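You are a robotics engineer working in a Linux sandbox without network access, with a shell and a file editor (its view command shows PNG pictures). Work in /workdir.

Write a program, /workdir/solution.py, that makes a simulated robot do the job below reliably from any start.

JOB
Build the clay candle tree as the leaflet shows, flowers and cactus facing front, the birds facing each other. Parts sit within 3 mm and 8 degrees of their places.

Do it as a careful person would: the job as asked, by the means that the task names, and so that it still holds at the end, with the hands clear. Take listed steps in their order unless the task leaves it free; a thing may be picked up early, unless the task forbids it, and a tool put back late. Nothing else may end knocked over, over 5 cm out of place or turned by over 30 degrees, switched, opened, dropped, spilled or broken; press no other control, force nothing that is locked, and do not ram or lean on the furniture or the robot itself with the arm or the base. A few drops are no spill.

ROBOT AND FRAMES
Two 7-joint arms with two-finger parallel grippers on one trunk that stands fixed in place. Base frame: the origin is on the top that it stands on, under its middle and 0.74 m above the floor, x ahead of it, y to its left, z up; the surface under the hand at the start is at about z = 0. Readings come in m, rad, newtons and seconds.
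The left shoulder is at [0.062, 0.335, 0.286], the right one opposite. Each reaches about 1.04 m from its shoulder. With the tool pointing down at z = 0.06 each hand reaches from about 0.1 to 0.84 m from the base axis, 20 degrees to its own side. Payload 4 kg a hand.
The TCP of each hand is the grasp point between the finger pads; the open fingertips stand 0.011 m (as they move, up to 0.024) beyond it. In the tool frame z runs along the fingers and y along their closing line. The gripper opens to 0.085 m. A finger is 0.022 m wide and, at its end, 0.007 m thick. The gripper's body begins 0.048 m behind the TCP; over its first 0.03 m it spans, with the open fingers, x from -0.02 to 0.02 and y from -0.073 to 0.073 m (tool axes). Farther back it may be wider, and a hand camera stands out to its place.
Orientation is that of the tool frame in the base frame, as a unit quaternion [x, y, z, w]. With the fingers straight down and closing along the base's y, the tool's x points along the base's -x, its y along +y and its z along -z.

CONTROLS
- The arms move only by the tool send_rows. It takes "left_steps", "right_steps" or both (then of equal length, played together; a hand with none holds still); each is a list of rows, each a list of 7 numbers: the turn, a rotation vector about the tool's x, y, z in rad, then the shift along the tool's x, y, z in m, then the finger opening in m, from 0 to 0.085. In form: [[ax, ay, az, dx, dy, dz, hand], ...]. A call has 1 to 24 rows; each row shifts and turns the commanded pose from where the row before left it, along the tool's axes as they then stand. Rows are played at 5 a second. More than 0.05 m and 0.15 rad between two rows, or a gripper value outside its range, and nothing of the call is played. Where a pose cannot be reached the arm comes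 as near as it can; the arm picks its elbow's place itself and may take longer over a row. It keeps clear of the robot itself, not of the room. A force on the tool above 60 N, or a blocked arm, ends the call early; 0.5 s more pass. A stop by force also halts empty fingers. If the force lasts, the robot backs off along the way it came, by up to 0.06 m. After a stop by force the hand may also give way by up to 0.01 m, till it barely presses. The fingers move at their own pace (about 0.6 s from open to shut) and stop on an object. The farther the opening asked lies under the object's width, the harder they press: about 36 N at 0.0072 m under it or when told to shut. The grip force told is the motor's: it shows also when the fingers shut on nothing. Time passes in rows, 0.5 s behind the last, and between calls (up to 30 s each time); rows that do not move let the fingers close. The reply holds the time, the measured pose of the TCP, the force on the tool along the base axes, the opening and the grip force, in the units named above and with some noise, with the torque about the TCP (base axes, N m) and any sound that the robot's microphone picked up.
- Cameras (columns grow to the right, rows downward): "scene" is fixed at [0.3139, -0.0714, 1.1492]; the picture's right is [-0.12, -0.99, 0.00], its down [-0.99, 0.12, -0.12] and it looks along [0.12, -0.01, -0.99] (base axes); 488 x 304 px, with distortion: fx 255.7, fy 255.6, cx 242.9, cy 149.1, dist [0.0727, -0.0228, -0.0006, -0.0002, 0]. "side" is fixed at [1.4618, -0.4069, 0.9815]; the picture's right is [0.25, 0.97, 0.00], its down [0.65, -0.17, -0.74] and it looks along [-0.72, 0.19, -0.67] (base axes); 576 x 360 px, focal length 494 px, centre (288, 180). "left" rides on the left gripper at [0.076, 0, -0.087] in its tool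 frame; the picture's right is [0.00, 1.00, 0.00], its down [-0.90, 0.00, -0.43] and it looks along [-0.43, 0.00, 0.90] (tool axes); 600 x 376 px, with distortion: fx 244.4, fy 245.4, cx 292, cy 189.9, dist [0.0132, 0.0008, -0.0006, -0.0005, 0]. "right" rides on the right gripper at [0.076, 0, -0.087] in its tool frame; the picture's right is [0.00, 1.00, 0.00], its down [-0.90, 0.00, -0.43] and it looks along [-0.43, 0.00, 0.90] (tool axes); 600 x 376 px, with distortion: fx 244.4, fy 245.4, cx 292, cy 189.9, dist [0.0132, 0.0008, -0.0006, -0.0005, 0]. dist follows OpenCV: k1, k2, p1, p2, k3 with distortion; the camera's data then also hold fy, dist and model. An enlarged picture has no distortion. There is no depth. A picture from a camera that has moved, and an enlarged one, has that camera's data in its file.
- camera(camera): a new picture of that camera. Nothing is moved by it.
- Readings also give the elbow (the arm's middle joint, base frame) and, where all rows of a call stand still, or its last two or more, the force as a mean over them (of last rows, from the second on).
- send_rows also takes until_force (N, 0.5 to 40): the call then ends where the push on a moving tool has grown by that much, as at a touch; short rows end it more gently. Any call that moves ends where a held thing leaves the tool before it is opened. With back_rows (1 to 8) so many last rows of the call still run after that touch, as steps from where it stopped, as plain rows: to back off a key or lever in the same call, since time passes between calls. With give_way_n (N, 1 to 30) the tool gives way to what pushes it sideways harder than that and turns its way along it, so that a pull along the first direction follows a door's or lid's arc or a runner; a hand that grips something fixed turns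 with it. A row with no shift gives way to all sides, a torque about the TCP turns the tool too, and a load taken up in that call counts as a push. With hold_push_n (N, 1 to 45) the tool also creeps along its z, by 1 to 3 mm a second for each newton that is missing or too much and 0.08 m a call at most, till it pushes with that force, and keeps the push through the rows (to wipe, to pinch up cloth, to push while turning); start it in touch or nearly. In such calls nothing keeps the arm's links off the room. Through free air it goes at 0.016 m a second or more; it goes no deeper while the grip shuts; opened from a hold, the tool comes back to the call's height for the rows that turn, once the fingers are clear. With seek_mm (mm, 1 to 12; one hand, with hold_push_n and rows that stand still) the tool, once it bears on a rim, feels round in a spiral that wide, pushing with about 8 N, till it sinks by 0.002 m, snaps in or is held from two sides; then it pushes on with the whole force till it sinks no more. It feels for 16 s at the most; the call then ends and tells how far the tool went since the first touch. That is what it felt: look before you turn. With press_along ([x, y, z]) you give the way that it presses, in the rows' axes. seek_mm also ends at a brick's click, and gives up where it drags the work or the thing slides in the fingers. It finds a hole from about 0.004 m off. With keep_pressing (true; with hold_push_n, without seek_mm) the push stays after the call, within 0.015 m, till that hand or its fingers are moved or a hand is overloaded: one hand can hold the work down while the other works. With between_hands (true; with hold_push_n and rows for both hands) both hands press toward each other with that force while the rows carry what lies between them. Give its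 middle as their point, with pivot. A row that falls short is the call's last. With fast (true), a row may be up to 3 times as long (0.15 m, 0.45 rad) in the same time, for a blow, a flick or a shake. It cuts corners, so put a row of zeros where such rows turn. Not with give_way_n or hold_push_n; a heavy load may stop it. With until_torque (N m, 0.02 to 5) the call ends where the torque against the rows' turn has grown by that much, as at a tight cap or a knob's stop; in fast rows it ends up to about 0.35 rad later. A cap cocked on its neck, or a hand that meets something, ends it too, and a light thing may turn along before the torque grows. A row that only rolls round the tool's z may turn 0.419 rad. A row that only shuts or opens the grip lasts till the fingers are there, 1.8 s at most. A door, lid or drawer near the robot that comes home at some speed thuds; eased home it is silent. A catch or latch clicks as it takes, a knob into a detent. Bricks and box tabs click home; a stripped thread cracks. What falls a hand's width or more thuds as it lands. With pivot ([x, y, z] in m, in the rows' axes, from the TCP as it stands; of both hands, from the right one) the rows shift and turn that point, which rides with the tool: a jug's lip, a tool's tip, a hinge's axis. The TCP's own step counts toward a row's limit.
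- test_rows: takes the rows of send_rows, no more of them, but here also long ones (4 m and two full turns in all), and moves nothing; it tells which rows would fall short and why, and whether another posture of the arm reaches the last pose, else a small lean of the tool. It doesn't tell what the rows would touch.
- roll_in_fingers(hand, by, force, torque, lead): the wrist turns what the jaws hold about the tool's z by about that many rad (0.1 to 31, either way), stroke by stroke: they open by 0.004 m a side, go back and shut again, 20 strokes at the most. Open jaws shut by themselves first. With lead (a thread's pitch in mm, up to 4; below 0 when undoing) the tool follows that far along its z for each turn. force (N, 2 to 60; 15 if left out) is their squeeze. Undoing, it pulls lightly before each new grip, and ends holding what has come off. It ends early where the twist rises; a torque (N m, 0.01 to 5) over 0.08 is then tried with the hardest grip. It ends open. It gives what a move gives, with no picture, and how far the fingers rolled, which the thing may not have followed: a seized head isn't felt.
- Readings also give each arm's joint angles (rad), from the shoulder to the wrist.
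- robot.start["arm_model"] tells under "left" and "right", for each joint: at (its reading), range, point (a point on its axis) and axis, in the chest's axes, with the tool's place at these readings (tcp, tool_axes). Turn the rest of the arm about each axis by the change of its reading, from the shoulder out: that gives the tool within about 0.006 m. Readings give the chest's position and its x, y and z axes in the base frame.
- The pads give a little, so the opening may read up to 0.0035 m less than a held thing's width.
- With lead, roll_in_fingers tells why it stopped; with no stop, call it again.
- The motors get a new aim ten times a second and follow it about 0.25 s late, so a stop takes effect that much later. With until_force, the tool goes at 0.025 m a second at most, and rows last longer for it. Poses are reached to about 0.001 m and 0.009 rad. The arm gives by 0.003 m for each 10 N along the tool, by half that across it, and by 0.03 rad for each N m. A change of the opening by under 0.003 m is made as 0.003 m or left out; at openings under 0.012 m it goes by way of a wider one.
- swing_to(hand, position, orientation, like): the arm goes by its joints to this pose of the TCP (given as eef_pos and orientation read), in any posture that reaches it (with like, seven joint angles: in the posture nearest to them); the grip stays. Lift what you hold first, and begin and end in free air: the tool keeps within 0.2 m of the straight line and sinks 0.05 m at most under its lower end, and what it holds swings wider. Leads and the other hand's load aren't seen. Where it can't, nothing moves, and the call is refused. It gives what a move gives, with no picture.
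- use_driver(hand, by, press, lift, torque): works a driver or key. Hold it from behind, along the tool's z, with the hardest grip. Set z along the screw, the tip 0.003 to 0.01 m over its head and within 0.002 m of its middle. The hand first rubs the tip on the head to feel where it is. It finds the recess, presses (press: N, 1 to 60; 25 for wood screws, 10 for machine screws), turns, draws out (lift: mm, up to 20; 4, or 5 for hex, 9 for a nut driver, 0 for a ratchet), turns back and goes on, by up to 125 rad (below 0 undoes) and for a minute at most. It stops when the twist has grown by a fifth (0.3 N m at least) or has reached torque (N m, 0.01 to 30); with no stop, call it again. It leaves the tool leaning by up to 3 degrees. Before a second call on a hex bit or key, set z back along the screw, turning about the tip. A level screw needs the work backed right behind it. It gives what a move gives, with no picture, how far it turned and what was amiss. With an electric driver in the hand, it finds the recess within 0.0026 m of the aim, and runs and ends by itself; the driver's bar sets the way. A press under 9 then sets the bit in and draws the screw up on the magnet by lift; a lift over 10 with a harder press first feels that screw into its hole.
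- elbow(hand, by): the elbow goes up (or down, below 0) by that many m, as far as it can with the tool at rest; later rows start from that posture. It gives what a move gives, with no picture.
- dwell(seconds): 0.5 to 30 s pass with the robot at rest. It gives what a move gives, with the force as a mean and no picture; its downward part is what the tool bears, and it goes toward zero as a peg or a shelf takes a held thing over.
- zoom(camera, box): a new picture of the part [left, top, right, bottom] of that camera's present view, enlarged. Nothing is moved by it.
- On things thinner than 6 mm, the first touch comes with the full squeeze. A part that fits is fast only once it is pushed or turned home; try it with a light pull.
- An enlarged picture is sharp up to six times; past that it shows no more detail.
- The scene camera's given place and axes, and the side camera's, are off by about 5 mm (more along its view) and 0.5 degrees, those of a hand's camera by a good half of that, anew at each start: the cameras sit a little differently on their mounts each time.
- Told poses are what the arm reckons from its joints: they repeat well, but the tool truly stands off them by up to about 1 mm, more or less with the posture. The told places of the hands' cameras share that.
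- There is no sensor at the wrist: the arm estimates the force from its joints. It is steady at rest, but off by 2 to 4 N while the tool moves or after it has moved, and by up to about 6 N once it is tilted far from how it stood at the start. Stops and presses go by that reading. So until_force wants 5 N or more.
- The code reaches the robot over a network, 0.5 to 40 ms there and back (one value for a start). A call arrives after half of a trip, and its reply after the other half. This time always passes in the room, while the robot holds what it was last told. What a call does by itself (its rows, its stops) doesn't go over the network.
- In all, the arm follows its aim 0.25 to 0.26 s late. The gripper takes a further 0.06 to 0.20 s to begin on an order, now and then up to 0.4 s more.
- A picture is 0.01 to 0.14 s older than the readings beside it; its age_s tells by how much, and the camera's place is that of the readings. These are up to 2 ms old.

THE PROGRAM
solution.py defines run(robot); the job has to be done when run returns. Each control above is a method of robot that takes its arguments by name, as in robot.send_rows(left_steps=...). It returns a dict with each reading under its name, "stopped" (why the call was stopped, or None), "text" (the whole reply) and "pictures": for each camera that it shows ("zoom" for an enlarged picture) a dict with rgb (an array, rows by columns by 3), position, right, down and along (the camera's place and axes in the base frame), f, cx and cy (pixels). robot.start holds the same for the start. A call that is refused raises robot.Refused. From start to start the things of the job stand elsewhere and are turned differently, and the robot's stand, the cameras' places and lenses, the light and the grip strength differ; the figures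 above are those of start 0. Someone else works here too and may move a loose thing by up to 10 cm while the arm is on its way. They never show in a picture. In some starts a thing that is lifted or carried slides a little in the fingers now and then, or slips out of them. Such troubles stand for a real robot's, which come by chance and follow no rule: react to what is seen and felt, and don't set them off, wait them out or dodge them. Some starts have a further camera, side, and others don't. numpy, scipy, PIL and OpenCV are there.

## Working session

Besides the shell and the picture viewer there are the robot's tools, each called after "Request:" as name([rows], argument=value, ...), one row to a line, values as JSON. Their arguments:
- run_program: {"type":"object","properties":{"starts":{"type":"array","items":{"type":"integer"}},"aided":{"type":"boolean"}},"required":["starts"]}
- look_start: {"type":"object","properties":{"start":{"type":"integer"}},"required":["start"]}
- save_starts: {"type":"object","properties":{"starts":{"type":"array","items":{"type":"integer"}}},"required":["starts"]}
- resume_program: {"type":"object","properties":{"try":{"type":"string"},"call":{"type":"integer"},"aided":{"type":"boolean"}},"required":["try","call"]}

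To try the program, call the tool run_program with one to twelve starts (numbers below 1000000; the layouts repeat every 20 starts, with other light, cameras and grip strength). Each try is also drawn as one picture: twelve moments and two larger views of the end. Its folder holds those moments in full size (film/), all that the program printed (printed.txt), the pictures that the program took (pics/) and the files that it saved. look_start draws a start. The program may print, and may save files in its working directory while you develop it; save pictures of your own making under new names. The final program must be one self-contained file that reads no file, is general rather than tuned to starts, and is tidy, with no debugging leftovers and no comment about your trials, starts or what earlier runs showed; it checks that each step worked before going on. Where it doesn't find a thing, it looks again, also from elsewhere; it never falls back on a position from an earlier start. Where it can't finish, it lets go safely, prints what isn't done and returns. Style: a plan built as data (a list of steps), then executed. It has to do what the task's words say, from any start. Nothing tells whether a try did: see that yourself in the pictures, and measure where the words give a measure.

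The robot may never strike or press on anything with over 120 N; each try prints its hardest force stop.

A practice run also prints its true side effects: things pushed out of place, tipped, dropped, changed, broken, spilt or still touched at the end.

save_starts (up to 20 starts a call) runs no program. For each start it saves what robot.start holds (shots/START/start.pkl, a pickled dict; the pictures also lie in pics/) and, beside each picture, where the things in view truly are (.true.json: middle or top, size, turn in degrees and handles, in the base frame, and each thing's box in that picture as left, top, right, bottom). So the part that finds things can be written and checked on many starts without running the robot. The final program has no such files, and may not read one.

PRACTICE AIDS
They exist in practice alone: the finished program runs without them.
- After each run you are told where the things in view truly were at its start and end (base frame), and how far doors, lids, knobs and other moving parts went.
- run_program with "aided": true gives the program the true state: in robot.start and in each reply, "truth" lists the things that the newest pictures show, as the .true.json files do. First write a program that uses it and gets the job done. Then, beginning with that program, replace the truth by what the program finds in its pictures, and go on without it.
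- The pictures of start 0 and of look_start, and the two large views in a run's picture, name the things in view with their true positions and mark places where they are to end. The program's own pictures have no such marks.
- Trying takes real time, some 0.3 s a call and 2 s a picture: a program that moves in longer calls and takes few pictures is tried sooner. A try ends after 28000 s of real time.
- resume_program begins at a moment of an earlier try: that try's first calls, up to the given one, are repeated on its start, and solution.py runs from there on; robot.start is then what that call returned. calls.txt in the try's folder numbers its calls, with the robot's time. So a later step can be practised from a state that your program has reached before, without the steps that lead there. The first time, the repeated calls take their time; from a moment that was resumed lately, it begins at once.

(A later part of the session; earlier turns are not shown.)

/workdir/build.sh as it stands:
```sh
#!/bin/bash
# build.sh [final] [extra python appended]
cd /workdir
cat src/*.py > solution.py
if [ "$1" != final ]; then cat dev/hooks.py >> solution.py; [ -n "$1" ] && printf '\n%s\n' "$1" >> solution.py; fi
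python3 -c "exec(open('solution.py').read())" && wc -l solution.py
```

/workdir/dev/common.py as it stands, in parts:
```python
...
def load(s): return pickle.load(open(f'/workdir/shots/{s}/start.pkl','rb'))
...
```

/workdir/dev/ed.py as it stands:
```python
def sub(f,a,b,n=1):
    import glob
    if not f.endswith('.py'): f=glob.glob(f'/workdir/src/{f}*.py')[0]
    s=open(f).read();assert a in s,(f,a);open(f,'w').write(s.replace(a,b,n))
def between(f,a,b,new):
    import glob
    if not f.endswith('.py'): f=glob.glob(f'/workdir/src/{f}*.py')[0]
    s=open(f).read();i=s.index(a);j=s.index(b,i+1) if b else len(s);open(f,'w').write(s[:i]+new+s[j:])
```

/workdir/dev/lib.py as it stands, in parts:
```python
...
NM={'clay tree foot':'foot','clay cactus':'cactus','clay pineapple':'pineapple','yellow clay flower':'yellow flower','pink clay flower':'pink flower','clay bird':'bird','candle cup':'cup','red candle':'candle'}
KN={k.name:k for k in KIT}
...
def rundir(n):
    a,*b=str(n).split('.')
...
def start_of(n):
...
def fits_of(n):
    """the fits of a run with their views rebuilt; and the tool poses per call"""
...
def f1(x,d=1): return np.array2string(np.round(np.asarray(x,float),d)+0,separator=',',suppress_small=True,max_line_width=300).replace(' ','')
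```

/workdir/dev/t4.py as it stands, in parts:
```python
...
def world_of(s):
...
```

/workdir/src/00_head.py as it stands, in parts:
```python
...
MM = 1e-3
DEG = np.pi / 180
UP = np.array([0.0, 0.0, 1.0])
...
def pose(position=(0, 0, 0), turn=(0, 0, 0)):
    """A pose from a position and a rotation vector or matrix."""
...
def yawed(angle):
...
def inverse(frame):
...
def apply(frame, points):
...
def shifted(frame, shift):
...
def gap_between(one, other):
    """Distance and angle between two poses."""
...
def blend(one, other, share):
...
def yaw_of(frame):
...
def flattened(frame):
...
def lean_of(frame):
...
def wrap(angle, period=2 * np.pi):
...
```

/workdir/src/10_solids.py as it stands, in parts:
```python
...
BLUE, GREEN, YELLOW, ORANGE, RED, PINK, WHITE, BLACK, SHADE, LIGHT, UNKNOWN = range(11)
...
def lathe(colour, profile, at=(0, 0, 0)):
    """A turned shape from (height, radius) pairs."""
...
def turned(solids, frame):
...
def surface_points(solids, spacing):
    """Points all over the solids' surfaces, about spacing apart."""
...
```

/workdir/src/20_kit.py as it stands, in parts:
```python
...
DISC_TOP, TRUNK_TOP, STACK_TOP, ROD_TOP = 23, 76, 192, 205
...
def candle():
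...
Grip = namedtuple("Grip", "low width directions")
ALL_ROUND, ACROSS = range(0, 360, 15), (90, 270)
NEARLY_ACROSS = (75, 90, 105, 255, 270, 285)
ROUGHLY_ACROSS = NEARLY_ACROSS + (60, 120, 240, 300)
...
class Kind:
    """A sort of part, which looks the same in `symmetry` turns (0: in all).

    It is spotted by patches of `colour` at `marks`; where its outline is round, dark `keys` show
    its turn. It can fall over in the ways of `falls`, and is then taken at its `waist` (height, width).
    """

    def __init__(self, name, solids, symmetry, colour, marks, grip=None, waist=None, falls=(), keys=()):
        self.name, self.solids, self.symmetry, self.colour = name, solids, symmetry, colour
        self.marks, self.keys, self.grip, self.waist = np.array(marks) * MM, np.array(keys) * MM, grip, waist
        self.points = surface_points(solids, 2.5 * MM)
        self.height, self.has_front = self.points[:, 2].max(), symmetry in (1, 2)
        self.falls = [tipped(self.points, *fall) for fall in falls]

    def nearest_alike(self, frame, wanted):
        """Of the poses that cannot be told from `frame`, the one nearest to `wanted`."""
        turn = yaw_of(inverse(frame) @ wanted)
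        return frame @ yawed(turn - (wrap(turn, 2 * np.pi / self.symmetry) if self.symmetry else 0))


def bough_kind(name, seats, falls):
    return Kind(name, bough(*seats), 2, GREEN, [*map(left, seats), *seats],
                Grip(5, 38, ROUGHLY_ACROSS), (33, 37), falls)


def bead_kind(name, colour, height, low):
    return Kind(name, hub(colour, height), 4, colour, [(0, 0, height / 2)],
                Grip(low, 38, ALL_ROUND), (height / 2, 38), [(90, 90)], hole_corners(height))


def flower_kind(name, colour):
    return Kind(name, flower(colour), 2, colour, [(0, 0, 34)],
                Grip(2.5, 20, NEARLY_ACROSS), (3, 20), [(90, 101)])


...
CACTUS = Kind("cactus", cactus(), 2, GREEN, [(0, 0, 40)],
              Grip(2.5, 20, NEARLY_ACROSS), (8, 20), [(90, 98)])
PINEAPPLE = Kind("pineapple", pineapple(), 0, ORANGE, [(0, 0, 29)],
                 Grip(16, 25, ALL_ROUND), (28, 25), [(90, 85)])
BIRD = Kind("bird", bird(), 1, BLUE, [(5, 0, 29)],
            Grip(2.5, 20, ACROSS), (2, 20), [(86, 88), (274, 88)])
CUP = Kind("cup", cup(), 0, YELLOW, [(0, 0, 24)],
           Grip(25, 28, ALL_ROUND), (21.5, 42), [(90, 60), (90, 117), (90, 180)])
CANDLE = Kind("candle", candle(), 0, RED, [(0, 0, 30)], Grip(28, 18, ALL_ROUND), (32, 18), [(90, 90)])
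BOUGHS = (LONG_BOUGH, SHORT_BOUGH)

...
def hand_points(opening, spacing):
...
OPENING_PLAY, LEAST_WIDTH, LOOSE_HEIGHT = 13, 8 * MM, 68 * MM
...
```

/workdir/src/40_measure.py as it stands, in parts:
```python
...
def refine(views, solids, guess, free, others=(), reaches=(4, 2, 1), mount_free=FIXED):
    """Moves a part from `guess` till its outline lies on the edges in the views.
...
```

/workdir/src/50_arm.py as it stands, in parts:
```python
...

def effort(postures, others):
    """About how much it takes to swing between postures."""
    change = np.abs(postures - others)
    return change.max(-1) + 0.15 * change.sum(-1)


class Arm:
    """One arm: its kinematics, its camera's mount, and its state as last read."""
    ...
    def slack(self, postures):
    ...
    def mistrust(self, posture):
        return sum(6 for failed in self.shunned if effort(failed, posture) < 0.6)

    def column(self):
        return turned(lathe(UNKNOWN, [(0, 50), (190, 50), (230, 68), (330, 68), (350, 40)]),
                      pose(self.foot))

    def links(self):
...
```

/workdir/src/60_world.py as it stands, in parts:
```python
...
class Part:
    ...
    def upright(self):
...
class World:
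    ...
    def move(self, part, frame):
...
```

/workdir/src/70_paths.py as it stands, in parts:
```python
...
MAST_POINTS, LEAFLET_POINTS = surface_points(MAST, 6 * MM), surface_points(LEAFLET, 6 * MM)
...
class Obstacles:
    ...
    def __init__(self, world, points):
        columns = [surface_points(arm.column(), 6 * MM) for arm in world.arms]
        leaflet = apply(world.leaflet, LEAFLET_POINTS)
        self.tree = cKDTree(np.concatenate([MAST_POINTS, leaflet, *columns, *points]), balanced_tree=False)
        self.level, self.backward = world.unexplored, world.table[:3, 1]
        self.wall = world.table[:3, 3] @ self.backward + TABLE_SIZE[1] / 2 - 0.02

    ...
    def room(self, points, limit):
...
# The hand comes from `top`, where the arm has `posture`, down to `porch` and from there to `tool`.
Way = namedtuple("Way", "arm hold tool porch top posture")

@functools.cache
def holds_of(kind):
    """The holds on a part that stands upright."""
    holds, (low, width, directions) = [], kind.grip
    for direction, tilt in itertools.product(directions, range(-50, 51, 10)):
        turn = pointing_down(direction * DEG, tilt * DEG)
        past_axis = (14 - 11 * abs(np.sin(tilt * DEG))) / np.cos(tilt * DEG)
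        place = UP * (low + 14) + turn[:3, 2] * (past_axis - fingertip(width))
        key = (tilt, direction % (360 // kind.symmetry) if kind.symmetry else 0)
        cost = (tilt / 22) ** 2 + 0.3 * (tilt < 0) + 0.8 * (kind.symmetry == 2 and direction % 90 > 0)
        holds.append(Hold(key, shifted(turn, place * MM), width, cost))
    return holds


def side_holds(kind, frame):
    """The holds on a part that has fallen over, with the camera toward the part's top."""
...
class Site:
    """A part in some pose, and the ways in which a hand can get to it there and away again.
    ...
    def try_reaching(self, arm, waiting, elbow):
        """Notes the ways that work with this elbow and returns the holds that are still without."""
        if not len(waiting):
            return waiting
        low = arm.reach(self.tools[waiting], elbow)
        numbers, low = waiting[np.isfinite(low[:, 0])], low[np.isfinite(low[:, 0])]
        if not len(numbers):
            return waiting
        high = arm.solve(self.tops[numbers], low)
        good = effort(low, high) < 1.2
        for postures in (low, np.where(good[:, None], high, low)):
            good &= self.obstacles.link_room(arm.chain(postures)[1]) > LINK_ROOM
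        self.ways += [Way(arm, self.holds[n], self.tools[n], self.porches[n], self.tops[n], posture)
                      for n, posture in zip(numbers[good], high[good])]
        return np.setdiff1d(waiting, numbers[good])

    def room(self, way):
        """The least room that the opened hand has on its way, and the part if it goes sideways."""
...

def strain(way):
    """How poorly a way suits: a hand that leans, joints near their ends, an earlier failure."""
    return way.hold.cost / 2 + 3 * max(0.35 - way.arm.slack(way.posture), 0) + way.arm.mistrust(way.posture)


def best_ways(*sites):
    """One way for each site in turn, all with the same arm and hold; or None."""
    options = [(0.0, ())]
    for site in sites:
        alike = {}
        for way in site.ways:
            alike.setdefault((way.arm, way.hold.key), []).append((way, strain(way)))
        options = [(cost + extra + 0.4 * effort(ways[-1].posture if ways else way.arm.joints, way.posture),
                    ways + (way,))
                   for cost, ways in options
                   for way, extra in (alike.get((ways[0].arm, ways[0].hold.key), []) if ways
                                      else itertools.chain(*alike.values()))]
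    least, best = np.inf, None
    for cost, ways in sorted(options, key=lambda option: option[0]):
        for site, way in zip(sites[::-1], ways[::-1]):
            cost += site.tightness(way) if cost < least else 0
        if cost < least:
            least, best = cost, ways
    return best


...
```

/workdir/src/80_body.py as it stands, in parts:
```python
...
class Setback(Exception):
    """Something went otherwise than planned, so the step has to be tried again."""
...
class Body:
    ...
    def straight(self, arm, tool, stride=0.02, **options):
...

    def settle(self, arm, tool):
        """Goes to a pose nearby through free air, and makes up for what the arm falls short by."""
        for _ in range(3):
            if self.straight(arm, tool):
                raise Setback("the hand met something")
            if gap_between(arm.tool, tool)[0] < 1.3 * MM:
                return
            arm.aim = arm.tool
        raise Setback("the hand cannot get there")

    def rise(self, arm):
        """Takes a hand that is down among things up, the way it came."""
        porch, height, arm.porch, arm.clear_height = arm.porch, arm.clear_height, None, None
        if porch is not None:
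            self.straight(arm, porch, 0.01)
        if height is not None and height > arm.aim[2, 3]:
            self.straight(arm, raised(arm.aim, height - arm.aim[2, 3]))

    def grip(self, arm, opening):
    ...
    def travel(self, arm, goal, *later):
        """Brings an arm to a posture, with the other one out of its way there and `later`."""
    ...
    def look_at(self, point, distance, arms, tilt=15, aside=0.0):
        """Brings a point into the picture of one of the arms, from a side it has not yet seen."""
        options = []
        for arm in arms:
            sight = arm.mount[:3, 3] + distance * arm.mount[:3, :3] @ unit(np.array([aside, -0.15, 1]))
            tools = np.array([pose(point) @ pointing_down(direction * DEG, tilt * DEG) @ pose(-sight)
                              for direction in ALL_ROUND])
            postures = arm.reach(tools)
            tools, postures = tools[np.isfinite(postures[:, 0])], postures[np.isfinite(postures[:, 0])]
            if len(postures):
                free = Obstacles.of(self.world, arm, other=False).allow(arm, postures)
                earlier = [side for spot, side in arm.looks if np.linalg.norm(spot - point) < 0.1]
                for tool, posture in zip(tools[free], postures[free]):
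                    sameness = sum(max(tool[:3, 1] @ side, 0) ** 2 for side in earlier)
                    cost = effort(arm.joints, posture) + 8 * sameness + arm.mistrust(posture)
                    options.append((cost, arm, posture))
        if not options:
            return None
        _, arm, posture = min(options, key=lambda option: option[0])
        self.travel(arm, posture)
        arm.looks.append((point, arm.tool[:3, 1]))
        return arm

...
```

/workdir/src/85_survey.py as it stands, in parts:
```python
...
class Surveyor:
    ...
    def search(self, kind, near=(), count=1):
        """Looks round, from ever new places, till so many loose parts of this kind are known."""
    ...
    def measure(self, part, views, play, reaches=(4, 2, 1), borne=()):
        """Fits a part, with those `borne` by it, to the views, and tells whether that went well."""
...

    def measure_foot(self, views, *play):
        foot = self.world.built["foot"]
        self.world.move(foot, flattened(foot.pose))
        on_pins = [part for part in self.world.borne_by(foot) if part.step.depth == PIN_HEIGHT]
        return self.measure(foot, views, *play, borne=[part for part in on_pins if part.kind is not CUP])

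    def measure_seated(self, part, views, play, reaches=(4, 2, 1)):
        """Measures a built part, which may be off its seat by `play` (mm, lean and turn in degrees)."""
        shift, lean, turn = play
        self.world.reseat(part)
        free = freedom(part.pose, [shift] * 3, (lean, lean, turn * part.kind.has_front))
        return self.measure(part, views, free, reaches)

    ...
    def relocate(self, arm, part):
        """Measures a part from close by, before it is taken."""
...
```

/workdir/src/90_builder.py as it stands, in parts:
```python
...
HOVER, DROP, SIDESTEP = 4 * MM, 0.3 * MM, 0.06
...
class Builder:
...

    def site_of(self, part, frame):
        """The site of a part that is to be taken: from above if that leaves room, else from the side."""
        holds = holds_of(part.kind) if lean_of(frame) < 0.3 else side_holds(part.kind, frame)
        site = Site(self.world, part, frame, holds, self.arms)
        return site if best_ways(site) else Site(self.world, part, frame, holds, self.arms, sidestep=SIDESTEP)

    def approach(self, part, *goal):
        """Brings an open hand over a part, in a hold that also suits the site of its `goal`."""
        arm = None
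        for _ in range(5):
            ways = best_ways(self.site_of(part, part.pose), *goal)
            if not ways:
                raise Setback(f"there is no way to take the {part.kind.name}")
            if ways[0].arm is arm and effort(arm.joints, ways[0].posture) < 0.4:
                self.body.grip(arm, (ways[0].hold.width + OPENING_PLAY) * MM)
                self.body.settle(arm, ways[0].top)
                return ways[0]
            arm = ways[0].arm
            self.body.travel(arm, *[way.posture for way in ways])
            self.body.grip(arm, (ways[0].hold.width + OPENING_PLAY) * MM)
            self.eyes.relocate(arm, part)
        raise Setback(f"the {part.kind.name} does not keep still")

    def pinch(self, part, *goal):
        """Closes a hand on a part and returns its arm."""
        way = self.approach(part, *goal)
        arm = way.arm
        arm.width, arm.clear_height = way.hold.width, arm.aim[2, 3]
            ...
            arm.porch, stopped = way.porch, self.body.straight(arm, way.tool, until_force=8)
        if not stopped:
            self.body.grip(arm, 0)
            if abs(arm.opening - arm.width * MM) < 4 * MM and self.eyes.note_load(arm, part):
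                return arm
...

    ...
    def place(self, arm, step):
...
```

```bash
cd /workdir/dev; cat > t24.py <<'E'
from lib import *
np.set_printoptions(precision=3,suppress=True,linewidth=200)
T=pickle.load(open(rundir('15.32')+'/tests.pkl','rb'))
st=start_of('15.32');arms=[Arm(s,st) for s in('left','right')]
trees=[cKDTree(surface_points(a.column(),2*MM)) for a in arms]+[cKDTree(MAST_POINTS)]
R=[]
for which,op,tools,q,r in T:
    txt=r if isinstance(r,str) else r['text']
    m=re.search(r'row (\d+): the arm would meet',txt)
    first=re.search(r'row (\d+): ([^;]*)',txt)
    n=int(first.group(1)) if first else None
    R.append((which,op,tools,q,n,first.group(2) if first else txt[:60]))
if __name__=='__main__':
  print(T[0][-1]['text'][:400])
  print(Counter((w,why if n else 'ok',n is not None and n<=2) for w,_,_,_,n,why in R))
  for w in(1,0,2):
    rows=[]
    for which,op,tools,q,n,why in R:
        if which!=w or not n or n<=2 or 'body' not in why: continue
        t=tools[n-1];H=hand_points(op,3.5);P=apply(t,H);d=trees[w].query(P)[0];i=d.argmin()
        c=arms[w].foot if w<2 else 0
        rows.append((d.min()/MM,op,H[i]/MM,np.hypot(*(P[i]-c)[:2])/MM,P[i][2]/MM,np.arctan2(*(P[i]-c)[1::-1])/DEG,q[0]))
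    rows.sort(key=lambda r:-r[0]);print('which',w,len(rows),f1([r[0] for r in rows],0))
    for r in rows[:22]: print('  d %.1f op %d hand %s r %.0f z %.0f az %.0f q0 %.2f'%(r[0],r[1],f1(r[2],0),*r[3:]))
E
../py t24.py
```

```text
right hand would fall short: row 22, 23, 24 (row 22: the arm would meet the robot's body; short by 0.004 m and 0.0 rad; no clear posture reaches the last pose from here; it does with the tool turned by [-0.07, -0.14, 0.209] rad about the base axes)
Counter({(0, "the arm would meet the robot's body", False): 56, (1, "the arm would meet the robot's body", False): 41, (2, 'ok', False): 31, (0, 'joint 4 at its end (1 is at the shoulder)', True): 12, (0, 'ok', False): 11, (1, 'ok', False): 8, (2, "the arm would meet the robot's body", False): 8, (0, 'the arm would meet the other arm', False): 5, (0, "the arm would meet the robot's body", True): 4, (0, 'the arm would meet the other arm', True): 1, (0, 'joint 6 at its end (1 is at the shoulder)', True): 1, (2, 'the arm would meet the other arm', True): 1})
which 1 41 [21.,21.,19.,18.,16.,16.,16.,16.,15.,14.,14.,12.,12.,10.,10.,10.,8.,8.,8.,7.,3.,2.,2.,2.,1.,1.,1.,1.,1.,1.,1.,1.,1.,0.,0.,0.,0.,0.,0.,0.,0.]
  d 21.2 op 35 hand [-12.,47.,-21.] r 71 z 54 az -22 q0 -0.98
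  d 21.1 op 20 hand [-6.,-24.,18.] r 71 z 84 az -43 q0 -0.05
  d 18.9 op 35 hand [-8.,32.,17.] r 69 z 78 az -26 q0 -1.27
  d 18.0 op 20 hand [-6.,-24.,18.] r 68 z 38 az -74 q0 -0.79
  d 15.7 op 35 hand [-12.,50.,-25.] r 66 z 60 az 65 q0 0.48
  d 15.6 op 35 hand [-6.,-32.,17.] r 66 z 101 az 26 q0 1.20
  d 15.6 op 35 hand [-6.,-32.,17.] r 66 z 97 az -79 q0 -0.66
  d 15.5 op 50 hand [-8.,37.,12.] r 66 z 77 az -14 q0 -0.84
  d 14.9 op 50 hand [-11.,31.,21.] r 65 z 90 az -8 q0 -0.84
  d 14.3 op 35 hand [-6.,-32.,17.] r 64 z 52 az -37 q0 -0.17
  d 13.9 op 50 hand [-8.,37.,12.] r 64 z 37 az 26 q0 -0.11
  d 12.0 op 50 hand [-14.,-55.,-25.] r 62 z 139 az 32 q0 1.10
  d 11.8 op 35 hand [-8.,32.,17.] r 62 z 105 az -30 q0 -1.03
  d 10.2 op 35 hand [-9.,-25.,21.] r 60 z 45 az -97 q0 -1.18
  d 10.0 op 50 hand [-6.,-39.,10.] r 60 z 91 az -136 q0 -1.68
  d 9.6 op 35 hand [-6.,-32.,17.] r 60 z 37 az 46 q0 1.22
  d 8.0 op 20 hand [-11.,18.,24.] r 58 z 61 az -84 q0 -2.05
  d 7.8 op 50 hand [-9.,-31.,21.] r 58 z 24 az 14 q0 0.78
  d 7.5 op 50 hand [-6.,-37.,15.] r 57 z 113 az -149 q0 -2.04
  d 7.5 op 50 hand [-6.,-37.,15.] r 57 z 97 az -146 q0 -1.95
  d 3.1 op 35 hand [-9.,-23.,23.] r 53 z 40 az -64 q0 -0.80
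  d 2.1 op 50 hand [-11.,31.,21.] r 52 z 108 az 4 q0 -0.14
which 0 56 [18.,17.,17.,16.,16.,16.,14.,13.,13.,12.,12.,12.,11.,11.,11.,10.,10.,10.,9.,8.,8.,8.,8.,7.,6.,6.,5.,5.,4.,3.,3.,2.,2.,1.,1.,1.,0.,0.,0.,0.,0.,0.,0.,0.,0.,0.,0.,0.,0.,0.,0.,0.,0.,0.,0.,0.]
  d 17.7 op 20 hand [-6.,-24.,18.] r 68 z 59 az -61 q0 1.09
  d 17.5 op 20 hand [-10.,-65.,-71.] r 67 z 132 az -69 q0 1.30
  d 17.4 op 35 hand [-9.,-62.,-60.] r 67 z 128 az -60 q0 1.15
  d 16.4 op 20 hand [-14.,-42.,-22.] r 66 z 84 az -84 q0 1.27
  d 15.7 op 50 hand [-9.,-60.,-42.] r 66 z 154 az -55 q0 1.21
  d 15.6 op 20 hand [-9.,-67.,-75.] r 66 z 134 az -16 q0 1.31
  d 14.0 op 35 hand [31.,-46.,-162.] r 82 z 258 az 13 q0 1.34
  d 13.1 op 20 hand [-9.,-67.,-75.] r 63 z 130 az -31 q0 1.29
  d 13.0 op 20 hand [-9.,-66.,-77.] r 64 z 190 az -16 q0 1.34
  d 12.3 op 50 hand [74.,-46.,-162.] r 80 z 266 az -31 q0 1.46
  d 12.1 op 50 hand [-14.,-55.,-25.] r 62 z 91 az -2 q0 1.26
  d 11.9 op 50 hand [-14.,-55.,-25.] r 62 z 144 az -52 q0 1.17
  d 11.1 op 35 hand [-11.,-66.,-75.] r 61 z 168 az -62 q0 1.24
  d 11.0 op 35 hand [-14.,-47.,-23.] r 61 z 114 az -94 q0 1.29
  d 10.7 op 50 hand [-9.,-59.,-35.] r 61 z 100 az -104 q0 1.27
  d 10.5 op 20 hand [-9.,-67.,-75.] r 60 z 162 az -53 q0 1.41
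  d 10.0 op 50 hand [-9.,-68.,-79.] r 60 z 103 az -30 q0 1.27
  d 9.6 op 35 hand [6.,-67.,-73.] r 60 z 176 az -66 q0 1.52
  d 8.6 op 50 hand [9.,-68.,-82.] r 63 z 199 az -40 q0 1.37
  d 8.5 op 35 hand [-14.,-47.,-23.] r 58 z 59 az -99 q0 1.45
  d 7.8 op 35 hand [-6.,-32.,17.] r 58 z 89 az -102 q0 1.47
  d 7.7 op 50 hand [-14.,-55.,-25.] r 58 z 136 az -99 q0 1.39
which 2 8 [13.,7.,6.,5.,2.,1.,0.,0.]
  d 13.1 op 20 hand [-9.,-62.,-62.] r 45 z 109 az 57 q0 1.52
  d 7.4 op 50 hand [9.,63.,-53.] r 16 z 161 az 53 q0 1.39
  d 5.7 op 20 hand [-18.,-41.,-50.] r 57 z 100 az 34 q0 1.44
  d 4.7 op 50 hand [-9.,-65.,-64.] r 19 z 149 az 71 q0 1.39
  d 1.9 op 20 hand [-12.,-62.,-68.] r 24 z 161 az 113 q0 1.58
  d 1.5 op 50 hand [-9.,-67.,-73.] r 20 z 150 az 96 q0 1.52
  d 0.4 op 35 hand [11.,-18.,23.] r 45 z 52 az 50 q0 1.43
  d 0.3 op 50 hand [9.,-68.,-82.] r 30 z 161 az 131 q0 1.44
```

```bash
cd /workdir/dev; cat > t25.py <<'E'
from t24 import *
B=[(w,op,tools[n-1],tools[n-2]) for w,op,tools,q,n,why in R if n and n>2 and 'body' in why and w<2]
for op in(None,85,60,40):
    d=np.array([np.hypot(*(apply(t,hand_points(op or o,3.5))-arms[w].foot)[:,:2].T).min() for w,o,t,_ in B])/MM
    print(op,f1(np.percentile(d,[0,10,25,50,75,90,100]),0))
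# column axis in the tool frame: where is it nearest to the tool axis
im=np.full((700,1400,3),255,np.uint8)
for w,o,t,_ in B:
    L=apply(inverse(t),arms[w].foot+np.linspace(0,.3,61)[:,None]*UP)/MM
    for k,(a,b) in enumerate(((1,2),(0,2))):
        pass
from scipy.optimize import least_squares
def seg(w): return arms[w].foot+np.linspace(0.0,.29,59)[:,None]*UP
Ls=np.array([apply(inverse(blend(a,b,.5)),seg(w))/MM for w,o,a,b in B])
def boxd(L,c,h): 
    q=np.abs(L-c)-h;return np.linalg.norm(np.maximum(q,0),axis=-1)
def m1(p): return boxd(Ls,np.array([0,0,p[0]]),np.abs(p[1:4])).min(1)-p[4]
r=least_squares(m1,[-50,10,40,60,55],loss='soft_l1');print('box',f1(r.x),f1(np.percentile(m1(r.x),[0,10,25,50,75,90,100])))
def m2(p): return np.minimum(boxd(Ls,np.array([0,0,p[0]]),np.abs(p[1:4])).min(1)-p[4],boxd(Ls,np.array([p[5],0,p[6]]),np.abs(p[7:10])).min(1)-p[10])
r=least_squares(m2,[-20,10,40,30,55,20,-130,30,10,40,70],loss='soft_l1');print('box2',f1(r.x),f1(np.percentile(m2(r.x),[0,10,25,50,75,90,100])))
d85=[]
for (w,o,t,_),L in zip(B,Ls):
    H=hand_points(85,3.5);P=apply(t,H);rr=np.hypot(*(P-arms[w].foot)[:,:2].T);i=rr.argmin();d85.append((round(rr[i]/MM),w,o,f1(H[i]/MM,0),round(P[i,2]/MM)))
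print(*sorted(d85)[::2],sep='\n')
E
../py t25.py
```

```text
None [34.,41.,49.,58.,63.,66.,71.]
85 [35.,47.,49.,53.,56.,57.,58.]
60 [35.,45.,50.,53.,58.,60.,63.]
40 [35.,42.,49.,57.,62.,64.,68.]
box [-66.6,0.,36.7,40.3,87.2] [-14.2,-8.4,-4.3,0.2,4.,5.6,58.8]
box2 [-46.1,0.,39.6,21.7,84.9,27.7,-134.9,37.7,5.8,38.,74.9] [-13.3,-7.8,-4.,-0.3,4.1,6.,9.6]
(35, 0, np.int64(20), '[100.,-11.,-81.]', 162)
(43, 0, np.int64(35), '[100.,-16.,-81.]', 171)
(45, 0, np.int64(20), '[100.,16.,-117.]', 194)
(45, 0, np.int64(50), '[-10.,-74.,-35.]', 100)
(46, 0, np.int64(35), '[14.,72.,-33.]', 84)
(47, 0, np.int64(35), '[-14.,-72.,-33.]', 121)
(47, 0, np.int64(50), '[-6.,-54.,5.]', 111)
(48, 0, np.int64(35), '[-6.,-54.,5.]', 31)
(48, 0, np.int64(50), '[-9.,-71.,-89.]', 179)
(49, 0, np.int64(20), '[-56.,-7.,-82.]', 180)
(49, 0, np.int64(20), '[11.,-48.,9.]', 62)
(49, 0, np.int64(20), '[6.,-71.,-89.]', 143)
(49, 0, np.int64(50), '[-7.,-75.,-40.]', 126)
(49, 1, np.int64(50), '[-9.,-48.,11.]', 101)
(50, 0, np.int64(35), '[14.,-72.,-33.]', 130)
(50, 0, np.int64(50), '[11.,-48.,9.]', 106)
(50, 1, np.int64(35), '[-14.,72.,-33.]', 67)
(50, 1, np.int64(50), '[-9.,-48.,11.]', 118)
(51, 0, np.int64(35), '[-56.,20.,-82.]', 163)
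(51, 0, np.int64(35), '[-9.,-48.,11.]', 95)
(51, 0, np.int64(50), '[-14.,-72.,-33.]', 150)
(52, 0, np.int64(20), '[-10.,-74.,-35.]', 93)
(52, 0, np.int64(50), '[0.,-75.,-40.]', 66)
(52, 1, np.int64(20), '[-11.,48.,9.]', 72)
(53, 0, np.int64(20), '[-9.,-48.,11.]', 66)
(53, 0, np.int64(20), '[14.,-72.,-33.]', 116)
(53, 0, np.int64(50), '[12.,-74.,-35.]', 155)
(53, 1, np.int64(35), '[-11.,42.,9.]', 95)
(53, 1, np.int64(35), '[-9.,-48.,11.]', 103)
(53, 1, np.int64(50), '[-14.,-72.,-33.]', 144)
(54, 0, np.int64(20), '[-10.,-74.,-35.]', 96)
(54, 0, np.int64(35), '[-9.,-71.,-89.]', 164)
(54, 1, np.int64(35), '[-11.,42.,9.]', 112)
(54, 1, np.int64(50), '[-11.,42.,9.]', 40)
(55, 1, np.int64(20), '[-9.,-48.,11.]', 90)
(55, 1, np.int64(35), '[-9.,-48.,11.]', 51)
(56, 0, np.int64(35), '[-9.,-48.,11.]', 49)
(56, 1, np.int64(35), '[-11.,48.,9.]', 64)
(56, 1, np.int64(35), '[-9.,-48.,11.]', 47)
(56, 1, np.int64(50), '[-11.,42.,9.]', 120)
(56, 1, np.int64(50), '[-11.,48.,9.]', 42)
(56, 1, np.int64(50), '[-9.,-44.,11.]', 78)
(57, 0, np.int64(20), '[11.,-48.,9.]', 42)
(57, 1, np.int64(20), '[-11.,42.,9.]', 112)
(57, 1, np.int64(35), '[-8.,54.,2.]', 37)
(57, 1, np.int64(50), '[-11.,42.,9.]', 70)
(57, 1, np.int64(50), '[-11.,48.,9.]', 60)
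(57, 1, np.int64(50), '[-11.,48.,9.]', 116)
(58, 1, np.int64(50), '[-11.,48.,9.]', 82)
```

```bash
cd /workdir/dev; cat > t26.py <<'E'
from t4 import *
W={}
for s in range(20):
    w=world_of(s)
    # better truth from runs
    for r in sorted(glob.glob('/workdir/runs/01[1-4]_start*'))[::-1]:
        if int(r.split('start')[-1])%20!=s: continue
        rep=next(x[2] for x in pickle.load(open(r+'/replies.pkl','rb')) if not isinstance(x[2],str) and x[2].get('truth'))
        for t in rep['truth']:
            k=KN.get(NM.get(t['name'],t['name']))
            if k is None: continue
            p=pose([*t['centre'][:2],0])@yawed(t['yaw']*DEG)
            near=[q for q in w.parts if q.kind is k and gap_between(q.pose,p)[0]<.02]
            if near: near[0].pose=p
        break
    W[s]=dict(table=w.table,leaflet=w.leaflet,parts=[(p.kind.name,p.pose) for p in w.parts])
    f=w.built['foot']
    print(s,len(w.parts),'table',f1(w.table[:2,3]/MM,0),'%.0f'%(yaw_of(w.table)/DEG),'leaf',f1(apply(inverse(w.table),w.leaflet[:3,3])[:2]/MM,0),'foot',f1(f.pose[:2,3]/MM,0),'%.0f'%(yaw_of(f.pose)/DEG),'in table',f1(apply(inverse(w.table),f.pose[:3,3])[:2]/MM,0),'%.0f'%(wrap(yaw_of(f.pose)-yaw_of(w.table))/DEG))
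pickle.dump(W,open('layouts.pkl','wb'))
C=[];G=[];M=[];im=np.full((900,1400,3),255,np.uint8)
for s,L in W.items():
    for i,(n,p) in enumerate(L['parts']):
        P=apply(p,KN[n].points)[:,:2]
        for c in((.06,.33),(.06,-.33),(0,0)):
            (C if c[0] else M).append((round(np.linalg.norm(P-c,axis=1).min()/MM),round(np.linalg.norm(p[:2,3]-c)/MM),s,n))
        for m,q in L['parts'][:i]:
            if gap_between(p,q)[0]<.3: G.append((round(cKDTree(P).query(apply(q,KN[m].points)[::5,:2])[0].min()/MM),s,n,m))
        x,y,_=apply(inverse(L['table']),p[:3,3])/MM
        cv2.circle(im,(int(700+x),int(450-y)),8 if n=='foot' else 5 if 'bough' in n else 3,(255,0,0) if n=='foot' else (0,160,0) if 'bough' in n else (0,0,255) if n=='candle' else (0,0,0),-1)
    a,b=(apply(inverse(L['table']),np.array([.06,y,0]))/MM for y in(.33,-.33))
    cv2.line(im,(int(700+a[0]),int(450-a[1])),(int(700+b[0]),int(450-b[1])),(200,200,200),1)
cv2.rectangle(im,(52,88),(1347,812),(0,0,0));cv2.imwrite('/tmp/m.png',im)
print(sorted(C)[:16]);print(sorted(M)[:16]);print(sorted(G)[:25])
E
../py t26.py
```

```text
0 20 table [294.,-260.] 135 leaf [-240.,48.] foot [457.,-233.] -11 in table [-96.,-134.] -146
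1 20 table [260.,-226.] 135 leaf [-356.,120.] foot [355.,-216.] 118 in table [-60.,-74.] -17
2 18 table [262.,-224.] 136 leaf [-472.,104.] foot [299.,-157.] -83 in table [21.,-74.] 142
3 20 table [272.,-238.] 135 leaf [-320.,56.] foot [299.,-182.] 133 in table [20.,-59.] -2
4 20 table [260.,-295.] 136 leaf [-260.,84.] foot [336.,-274.] 137 in table [-40.,-68.] 1
5 20 table [182.,-145.] 136 leaf [-376.,68.] foot [185.,-130.] 173 in table [9.,-13.] 38
6 19 table [262.,-235.] 136 leaf [-312.,40.] foot [300.,-102.] 39 in table [67.,-122.] -96
7 19 table [276.,-233.] 136 leaf [-312.,152.] foot [343.,-217.] -41 in table [-37.,-58.] -177
8 19 table [279.,-241.] 136 leaf [-288.,92.] foot [340.,-110.] 52 in table [48.,-136.] -84
9 19 table [263.,-291.] 134 leaf [-372.,120.] foot [396.,-221.] 51 in table [-43.,-144.] -84
10 20 table [262.,224.] 44 leaf [-380.,80.] foot [342.,133.] 139 in table [-7.,-121.] 95
11 18 table [128.,-240.] 90 leaf [-240.,60.] foot [234.,-147.] -180 in table [93.,-106.] 90
12 20 table [264.,-248.] -90 leaf [-356.,100.] foot [261.,-289.] 156 in table [41.,-3.] -114
13 19 table [268.,-230.] 136 leaf [-320.,68.] foot [285.,-171.] -45 in table [29.,-54.] 180
14 16 table [188.,-162.] 136 leaf [-380.,116.] foot [333.,-139.] -50 in table [-87.,-118.] 175
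15 16 table [189.,-230.] 136 leaf [-124.,88.] foot [217.,-137.] 35 in table [45.,-86.] -100
16 16 table [260.,-226.] 135 leaf [-392.,100.] foot [374.,-201.] -128 in table [-63.,-98.] 97
17 16 table [260.,-226.] 135 leaf [-480.,72.] foot [320.,-220.] 135 in table [-38.,-47.] 0
18 19 table [128.,-248.] 90 leaf [-476.,172.] foot [246.,-258.] -83 in table [-10.,-118.] -173
19 19 table [195.,-166.] 136 leaf [-420.,44.] foot [222.,-132.] -129 in table [5.,-43.] 95
[(66, 75, 5, 'candle'), (74, 84, 12, 'pink flower'), (74, 86, 6, 'pineapple'), (79, 100, 12, 'cup'), (81, 102, 10, 'cup'), (82, 165, 12, 'short bough'), (87, 105, 2, 'short bead'), (88, 109, 2, 'cup'), (95, 107, 15, 'pineapple'), (95, 114, 6, 'short bead'), (95, 123, 12, 'long bough'), (97, 109, 0, 'pineapple'), (98, 110, 5, 'pineapple'), (100, 112, 19, 'pineapple'), (108, 118, 18, 'pink flower'), (112, 124, 17, 'pineapple')]
[(71, 87, 2, 'yellow flower'), (73, 82, 0, 'candle'), (75, 84, 9, 'candle'), (76, 88, 7, 'pineapple'), (77, 85, 1, 'candle'), (77, 96, 14, 'short bead'), (78, 97, 5, 'short bead'), (82, 97, 3, 'yellow flower'), (83, 92, 4, 'candle'), (84, 97, 8, 'pineapple'), (85, 103, 6, 'bird'), (86, 95, 1, 'candle'), (88, 106, 10, 'tall bead'), (90, 103, 2, 'pineapple'), (90, 111, 8, 'cup'), (90, 111, 14, 'cup')]
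[(19, 5, 'pink flower', 'tall bead'), (20, 0, 'bird', 'yellow flower'), (21, 16, 'short bead', 'long bough'), (21, 18, 'candle', 'bird'), (22, 3, 'candle', 'pink flower'), (22, 7, 'candle', 'yellow flower'), (23, 1, 'bird', 'yellow flower'), (23, 9, 'candle', 'pineapple'), (24, 17, 'cup', 'foot'), (24, 19, 'candle', 'bird'), (25, 3, 'candle', 'bird'), (25, 7, 'short bough', 'long bough'), (26, 2, 'yellow flower', 'long bough'), (26, 6, 'pink flower', 'yellow flower'), (26, 19, 'bird', 'pineapple'), (26, 19, 'pink flower', 'cactus'), (27, 1, 'cup', 'pineapple'), (27, 5, 'cup', 'cactus'), (27, 12, 'bird', 'yellow flower'), (27, 17, 'cup', 'pink flower'), (28, 1, 'bird', 'yellow flower'), (28, 2, 'pink flower', 'cactus'), (28, 5, 'bird', 'pink flower'), (28, 12, 'cup', 'bird'), (28, 18, 'bird', 'yellow flower')]
```

View /tmp/m.png

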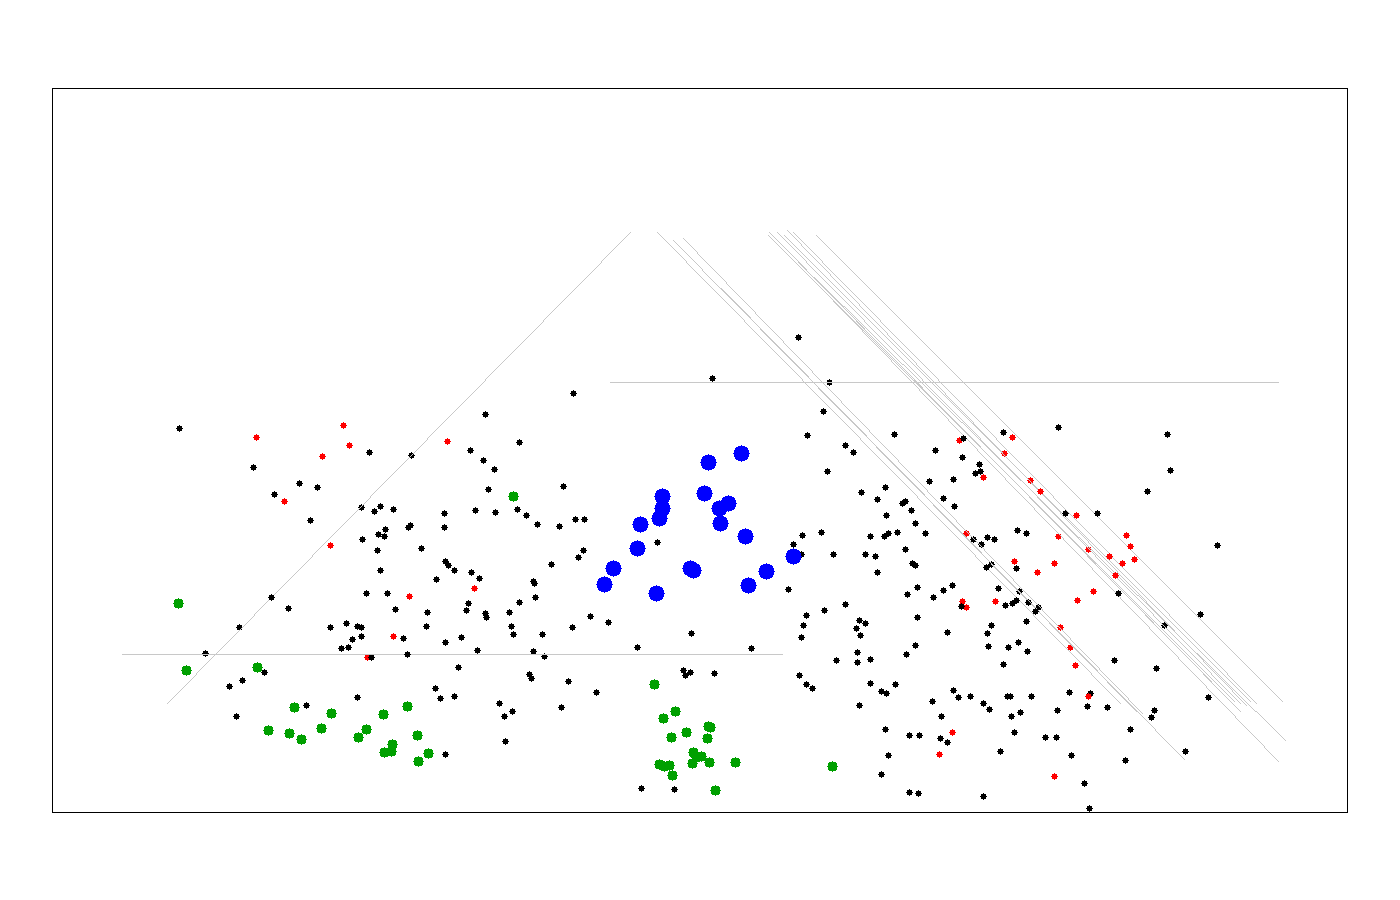

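```bash
cd /workdir/dev; cat > /tmp/p.py <<'E'
from ed import *
# grips: a list, later ones only to get a part out of a tight spot
sub('20','ALL_ROUND, ACROSS = range(0, 360, 15), (90, 270)','ALL_ROUND, ACROSS, LENGTHWISE = range(0, 360, 15), (90, 270), (0, 180)')
sub('20','''    It is spotted by patches of `colour` at `marks`; where its outline is round, dark `keys` show
    its turn. It can fall over in the ways of `falls`, and is then taken at its `waist` (height, width).
    """

    def __init__(self, name, solids, symmetry, colour, marks, grip=None, waist=None, falls=(), keys=()):
        self.name, self.solids, self.symmetry, self.colour = name, solids, symmetry, colour
        self.marks, self.keys, self.grip, self.waist = np.array(marks) * MM, np.array(keys) * MM, grip, waist
''','''    It is spotted by patches of `colour` at `marks`; where its outline is round, dark `keys` show
    its turn. It is built in with the first of its `grips`; a second gets it out of a tight spot.
    It can fall over in the ways of `falls`, and is then taken at its `waist` (height, width).
    """

    def __init__(self, name, solids, symmetry, colour, marks, grips=(), waist=None, falls=(), keys=()):
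        self.name, self.solids, self.symmetry, self.colour = name, solids, symmetry, colour
        self.marks, self.keys = np.array(marks) * MM, np.array(keys) * MM
        self.grips, self.waist = grips, waist
''')
sub('20','Grip(5, 38, ROUGHLY_ACROSS), (33, 37)','[Grip(5, 38, ROUGHLY_ACROSS)], (33, 37)')
sub('20','Grip(low, 38, ALL_ROUND), (height','[Grip(low, 38, ALL_ROUND)], (height')
sub('20','Grip(2.5, 20, NEARLY_ACROSS), (3, 20)','[Grip(2.5, 20, NEARLY_ACROSS), Grip(18, 34, LENGTHWISE)], (3, 20)')
sub('20','Grip(2.5, 20, NEARLY_ACROSS), (8, 20)','[Grip(2.5, 20, NEARLY_ACROSS), Grip(37, 39, LENGTHWISE)], (8, 20)')
sub('20','Grip(16, 25, ALL_ROUND)','[Grip(16, 25, ALL_ROUND)]')
sub('20','Grip(2.5, 20, ACROSS)','[Grip(2.5, 20, ACROSS), Grip(24, 55, LENGTHWISE)]')
sub('20','Grip(25, 28, ALL_ROUND)','[Grip(25, 28, ALL_ROUND)]')
sub('20','CANDLE = Kind("candle", candle(), 0, RED, [(0, 0, 30)], Grip(28, 18, ALL_ROUND), (32, 18), [(90, 90)])','''CANDLE = Kind("candle", candle(), 0, RED, [(0, 0, 30)],
              [Grip(28, 18, ALL_ROUND)], (32, 18), [(90, 90)])''')
sub('70','''def holds_of(kind):
    """The holds on a part that stands upright."""
    holds, (low, width, directions) = [], kind.grip
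''','''def holds_of(kind, grip=0):
    """The holds on a part that stands upright."""
    holds, (low, width, directions) = [], kind.grips[grip]
''')
between('90','    def site_of','    def approach','''    def site_of(self, part, frame):
        """The site of a part that is to be taken: in its first grip and from above, if that leaves room."""
        choices = ([holds_of(part.kind, grip) for grip in range(len(part.kind.grips))]
                   if lean_of(frame) < 0.3 else [side_holds(part.kind, frame)])
        for holds, sidestep in itertools.product(choices, (0, SIDESTEP)):
            site = Site(self.world, part, frame, holds, self.arms, sidestep=sidestep)
            if best_ways(site):
                break
        return site

''')
# the arms' own guard
sub('50','''    def column(self):
        return turned(lathe(UNKNOWN, [(0, 50), (190, 50), (230, 68), (330, 68), (350, 40)]),
                      pose(self.foot))
''','''    def column(self, margin=0):
        return turned(lathe(UNKNOWN, COLUMN + (0, margin)), pose(self.foot))
''')
sub('50','''

def effort''','''
COLUMN = np.array([(0, 50), (190, 50), (230, 68), (330, 68), (350, 40)])
GUARD = 7  # mm: an arm does not go nearer to a column than this


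def effort''')
sub('70','surface_points(arm.column(), 6 * MM)','surface_points(arm.column(GUARD), 6 * MM)')
sub('50','''        return sum(6 for failed in self.shunned if effort(failed, posture) < 0.6)
''','''        failures = sum(effort(failed, posture) < 0.6 for failed in self.shunned)
        return 6 * failures if failures < 2 else np.inf

    def strain(self, posture):
        """How poorly a posture suits: joints near their ends, a stretched arm, an earlier failure."""
        return 3 * max(0.35 - self.slack(posture), 0) + 5 * max(0.7 - posture[3], 0) + self.mistrust(posture)
''')
between('70','def strain','def best_ways','')
sub('70','append((way, strain(way)))','append(way)')
between('70','        options = [(cost + extra','    least, best','''        options = [(cost + way.cost + 0.4 * effort(ways[-1].posture if ways else way.arm.joints, way.posture),
                    ways + (way,))
                   for cost, ways in options
                   for way in (alike.get((ways[0].arm, ways[0].hold.key), []) if ways else site.ways)]
''')
sub('70','"arm hold tool porch top posture")','"arm hold tool porch top posture cost")')
sub('70','''self.tops[n], posture)
''','''self.tops[n], posture,
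                          self.holds[n].cost / 2 + arm.strain(posture))
''')
sub('80','8 * sameness + arm.mistrust(posture)','8 * sameness + arm.strain(posture)')
between('80','    def settle','    def rise','''    def settle(self, arm, tool):
        """Goes to a pose nearby through free air, and makes up for what the arm falls short by."""
        for _ in range(3):
            if self.straight(arm, tool):
                break
            if gap_between(arm.tool, tool)[0] < 1.3 * MM:
                return
            arm.aim = arm.tool
        arm.shunned.append(arm.joints)
        raise Setback("the hand cannot get there")

''')
between('90','            if ways[0].arm is arm and','        raise Setback(f"the {part.kind.name} does not keep','''            way, opening = ways[0], (ways[0].hold.width + OPENING_PLAY) * MM
            if way.arm is arm and effort(arm.joints, way.posture) < 0.4:
                self.body.grip(arm, opening)
                self.body.settle(arm, way.top)
                return way
            arm = way.arm
            self.body.grip(arm, min(opening, arm.asked))
            self.body.travel(arm, *[way.posture for way in ways])
            self.body.grip(arm, opening)
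            self.eyes.relocate(arm, part)
''')
sub('90','''        if not stopped:
            self.body.grip(arm, 0)''','''        if not stopped and gap_between(arm.tool, way.tool)[0] < 4 * MM:
            self.body.grip(arm, 0)''')
between('85','    def measure_foot','    def measure_seated','''    def measure_foot(self, views, *play):
        """Measures the foot with what is on its pins or, if that does not show, the tree as a whole."""
        foot = self.world.built["foot"]
        self.world.move(foot, flattened(foot.pose))
        whole = [part for part in self.world.built.values() if part is not foot]
        on_pins = [part for part in whole if part.base is foot and part.step.place[2] == DISC_TOP]
        return any(self.measure(foot, views, *play, borne=borne) for borne in (on_pins, whole))

''')
E
../py /tmp/p.py; cd ..; ./build.sh; grep -n "agree 0.[0-4]" runs/014_start39/log.txt | cut -c1-150 | head;  grep -n "agree 0.[0-4]" runs/014_start20/log.txt | cut -c1-150 | head
```

```text
2378 solution.py
540: 476  706.5   fit foot 1 agree 0.00 moved [0.,0.,0.][0.,0.,0.] at [220.9,-133.,0.] yaw -130.1 lean 0.0
568: 504  758.2   fit foot 1 agree 0.00 moved [0.,0.,0.][0.,0.,0.] at [222.2,-133.1,0.] yaw -129.6 lean 0.0
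598: 534  796.5   fit foot 1 agree 0.00 moved [0.,0.,0.][0.,0.,0.] at [221.8,-131.1,0.] yaw -128.9 lean 0.0
627: 563  838.5   fit foot 1 agree 0.00 moved [0.,0.,0.][0.,0.,0.] at [221.3,-132.7,0.] yaw -129.8 lean 0.0
658: 593  889.5   fit foot 1 agree 0.00 moved [0.,0.,0.][0.,0.,0.] at [222.7,-133.3,0.] yaw -129.5 lean 0.0
688: 623  931.3   fit foot 1 agree 0.00 moved [0.,0.,0.][0.,0.,0.] at [222.8,-132.5,0.] yaw -129.4 lean 0.0
718: 653  988.1   fit foot 1 agree 0.00 moved [0.,0.,0.][0.,0.,0.] at [222.1,-131.1,0.] yaw -129.2 lean 0.0
537: 448  629.5   fit foot 1 agree 0.00 moved [0.,0.,0.][0.,0.,0.] at [455.2,-232.6,0.] yaw -10.2 lean 0.0
565: 475  668.3   fit long bough 1 agree 0.00 moved [0.,0.,0.][0.,0.,0.] at [457.1,-232.8,76.] yaw -10.5 lean 0.1
570: 478  670.4   fit long bough 2 agree 0.00 moved [0.,0.,0.][0.,0.,0.] at [457.1,-232.8,76.1] yaw -10.6 lean 0.1
```

```bash
cd /workdir/dev; cat > t27.py <<'E'
from lib import *
for r in('14.39','14.20'):
    F,reps=fits_of(r)
    for f in [f for f in F if f['name']=='foot' and f['agree']<.45][:2]+[f for f in F if f['name']=='foot'][-6:-4]:
        mine=[s for s in f['others'] if s.colour!=UNKNOWN and s.centre[2]>.07]
        rest=[s for s in f['others'] if not any(s is m for m in mine)]
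        sol=f['solids']+turned(mine,inverse(f['guess']));V=f['views']()
        for sh in((0,0,0),(2,-1,0),(30,10,0)):
            fit=refine(V,sol,shifted(f['guess'],np.array(sh)*MM),f['free'],rest,f['reaches'])
            print(r,f['c'],'was %.2f now %.2f'%(f['agree'],fit.agreement),sh,f1((fit.pose-f['guess'])[:3,3]/MM),'%.1f'%((yaw_of(fit.pose)-yaw_of(f['guess']))/DEG))
E
../py t27.py; sed -n 535,541p ../runs/014_start39/log.txt | cut -c1-160; ls ../runs/014_start39/pics | tail -3
```

```text
14.39 476 was 0.00 now 0.96 (0, 0, 0) [1.7,0.3,-0.6] 0.2
14.39 476 was 0.00 now 0.96 (2, -1, 0) [1.9,0.1,-0.6] 0.1
14.39 476 was 0.00 now 0.05 (30, 10, 0) [29.6,10.,0.] -0.0
14.39 504 was 0.00 now 0.93 (0, 0, 0) [0.5,1.1,-0.5] -0.4
14.39 504 was 0.00 now 0.92 (2, -1, 0) [0.6,1.1,-0.6] -0.4
14.39 504 was 0.00 now 0.03 (30, 10, 0) [28.9,10.2,0.] -0.0
14.39 593 was 0.00 now 0.93 (0, 0, 0) [-0.1,1.1,-0.7] -0.6
14.39 593 was 0.00 now 0.94 (2, -1, 0) [0.,1.,-0.7] -0.5
14.39 593 was 0.00 now 0.06 (30, 10, 0) [28.1,11.5,0.] -0.0
14.39 599 was 0.85 now 0.69 (0, 0, 0) [-0.6,0.4,0.3] -0.7
14.39 599 was 0.85 now 0.71 (2, -1, 0) [-0.6,0.3,0.3] -0.7
14.39 599 was 0.85 now 0.05 (30, 10, 0) [22.7,14.4,0.] 1.1
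14.20 448 was 0.00 now 0.79 (0, 0, 0) [1.,-1.3,0.2] -1.2
14.20 448 was 0.00 now 0.80 (2, -1, 0) [1.,-1.4,0.2] -1.3
14.20 448 was 0.00 now 0.04 (30, 10, 0) [30.7,10.5,0.] -0.3
14.20 452 was 0.84 now 0.68 (0, 0, 0) [1.1,2.6,0.2] -0.8
14.20 452 was 0.84 now 0.66 (2, -1, 0) [1.,2.6,0.2] -0.8
14.20 452 was 0.84 now 0.04 (30, 10, 0) [24.2,1.,0.] -2.9
14.20 475 was 0.91 now 0.69 (0, 0, 0) [0.4,2.7,0.3] -0.6
14.20 475 was 0.91 now 0.72 (2, -1, 0) [0.5,2.8,0.2] -0.5
14.20 475 was 0.91 now 0.05 (30, 10, 0) [31.,12.1,0.] 0.1
 471  697.2   fit cup 1 agree 0.92 moved [-0.1,0.3,0.2][0.,0.,0.] at [601.5,-337.1,0.3] yaw 0.0 lean 0.0
 472  698.7   straight r 56.3 err [-0.,-0.3,0.3] [0.2,0.,-0.2] F [0.3,-1.3,-1.7] 
 473  705.3   swing r [0.75,-0.06,0.13,2.22,0.03,1.37,0.04] off 0.12 [163.,-265.,244.]
 474  706.5   swing r [0.75,-0.09,0.,2.3,-0.05,1.29,-0.12] off 0.07 [128.,-246.,229.]
 475  706.5   in hand [13.2,0.1,49.2] change [-0.1,-0.1,0.][-0.1,0.1,0.] true [-0.9,0.2,-0.4] tilt 1 foot [1.1,1.,1.] yaw 1.1 tilt 0 alike 0.68
 476  706.5   fit foot 1 agree 0.00 moved [0.,0.,0.][0.,0.,0.] at [220.9,-133.,0.] yaw -130.1 lean 0.0
 476  706.5 SETBACK the tree is not where it was
720_left.png
721_zoom.json
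721_zoom.png
```

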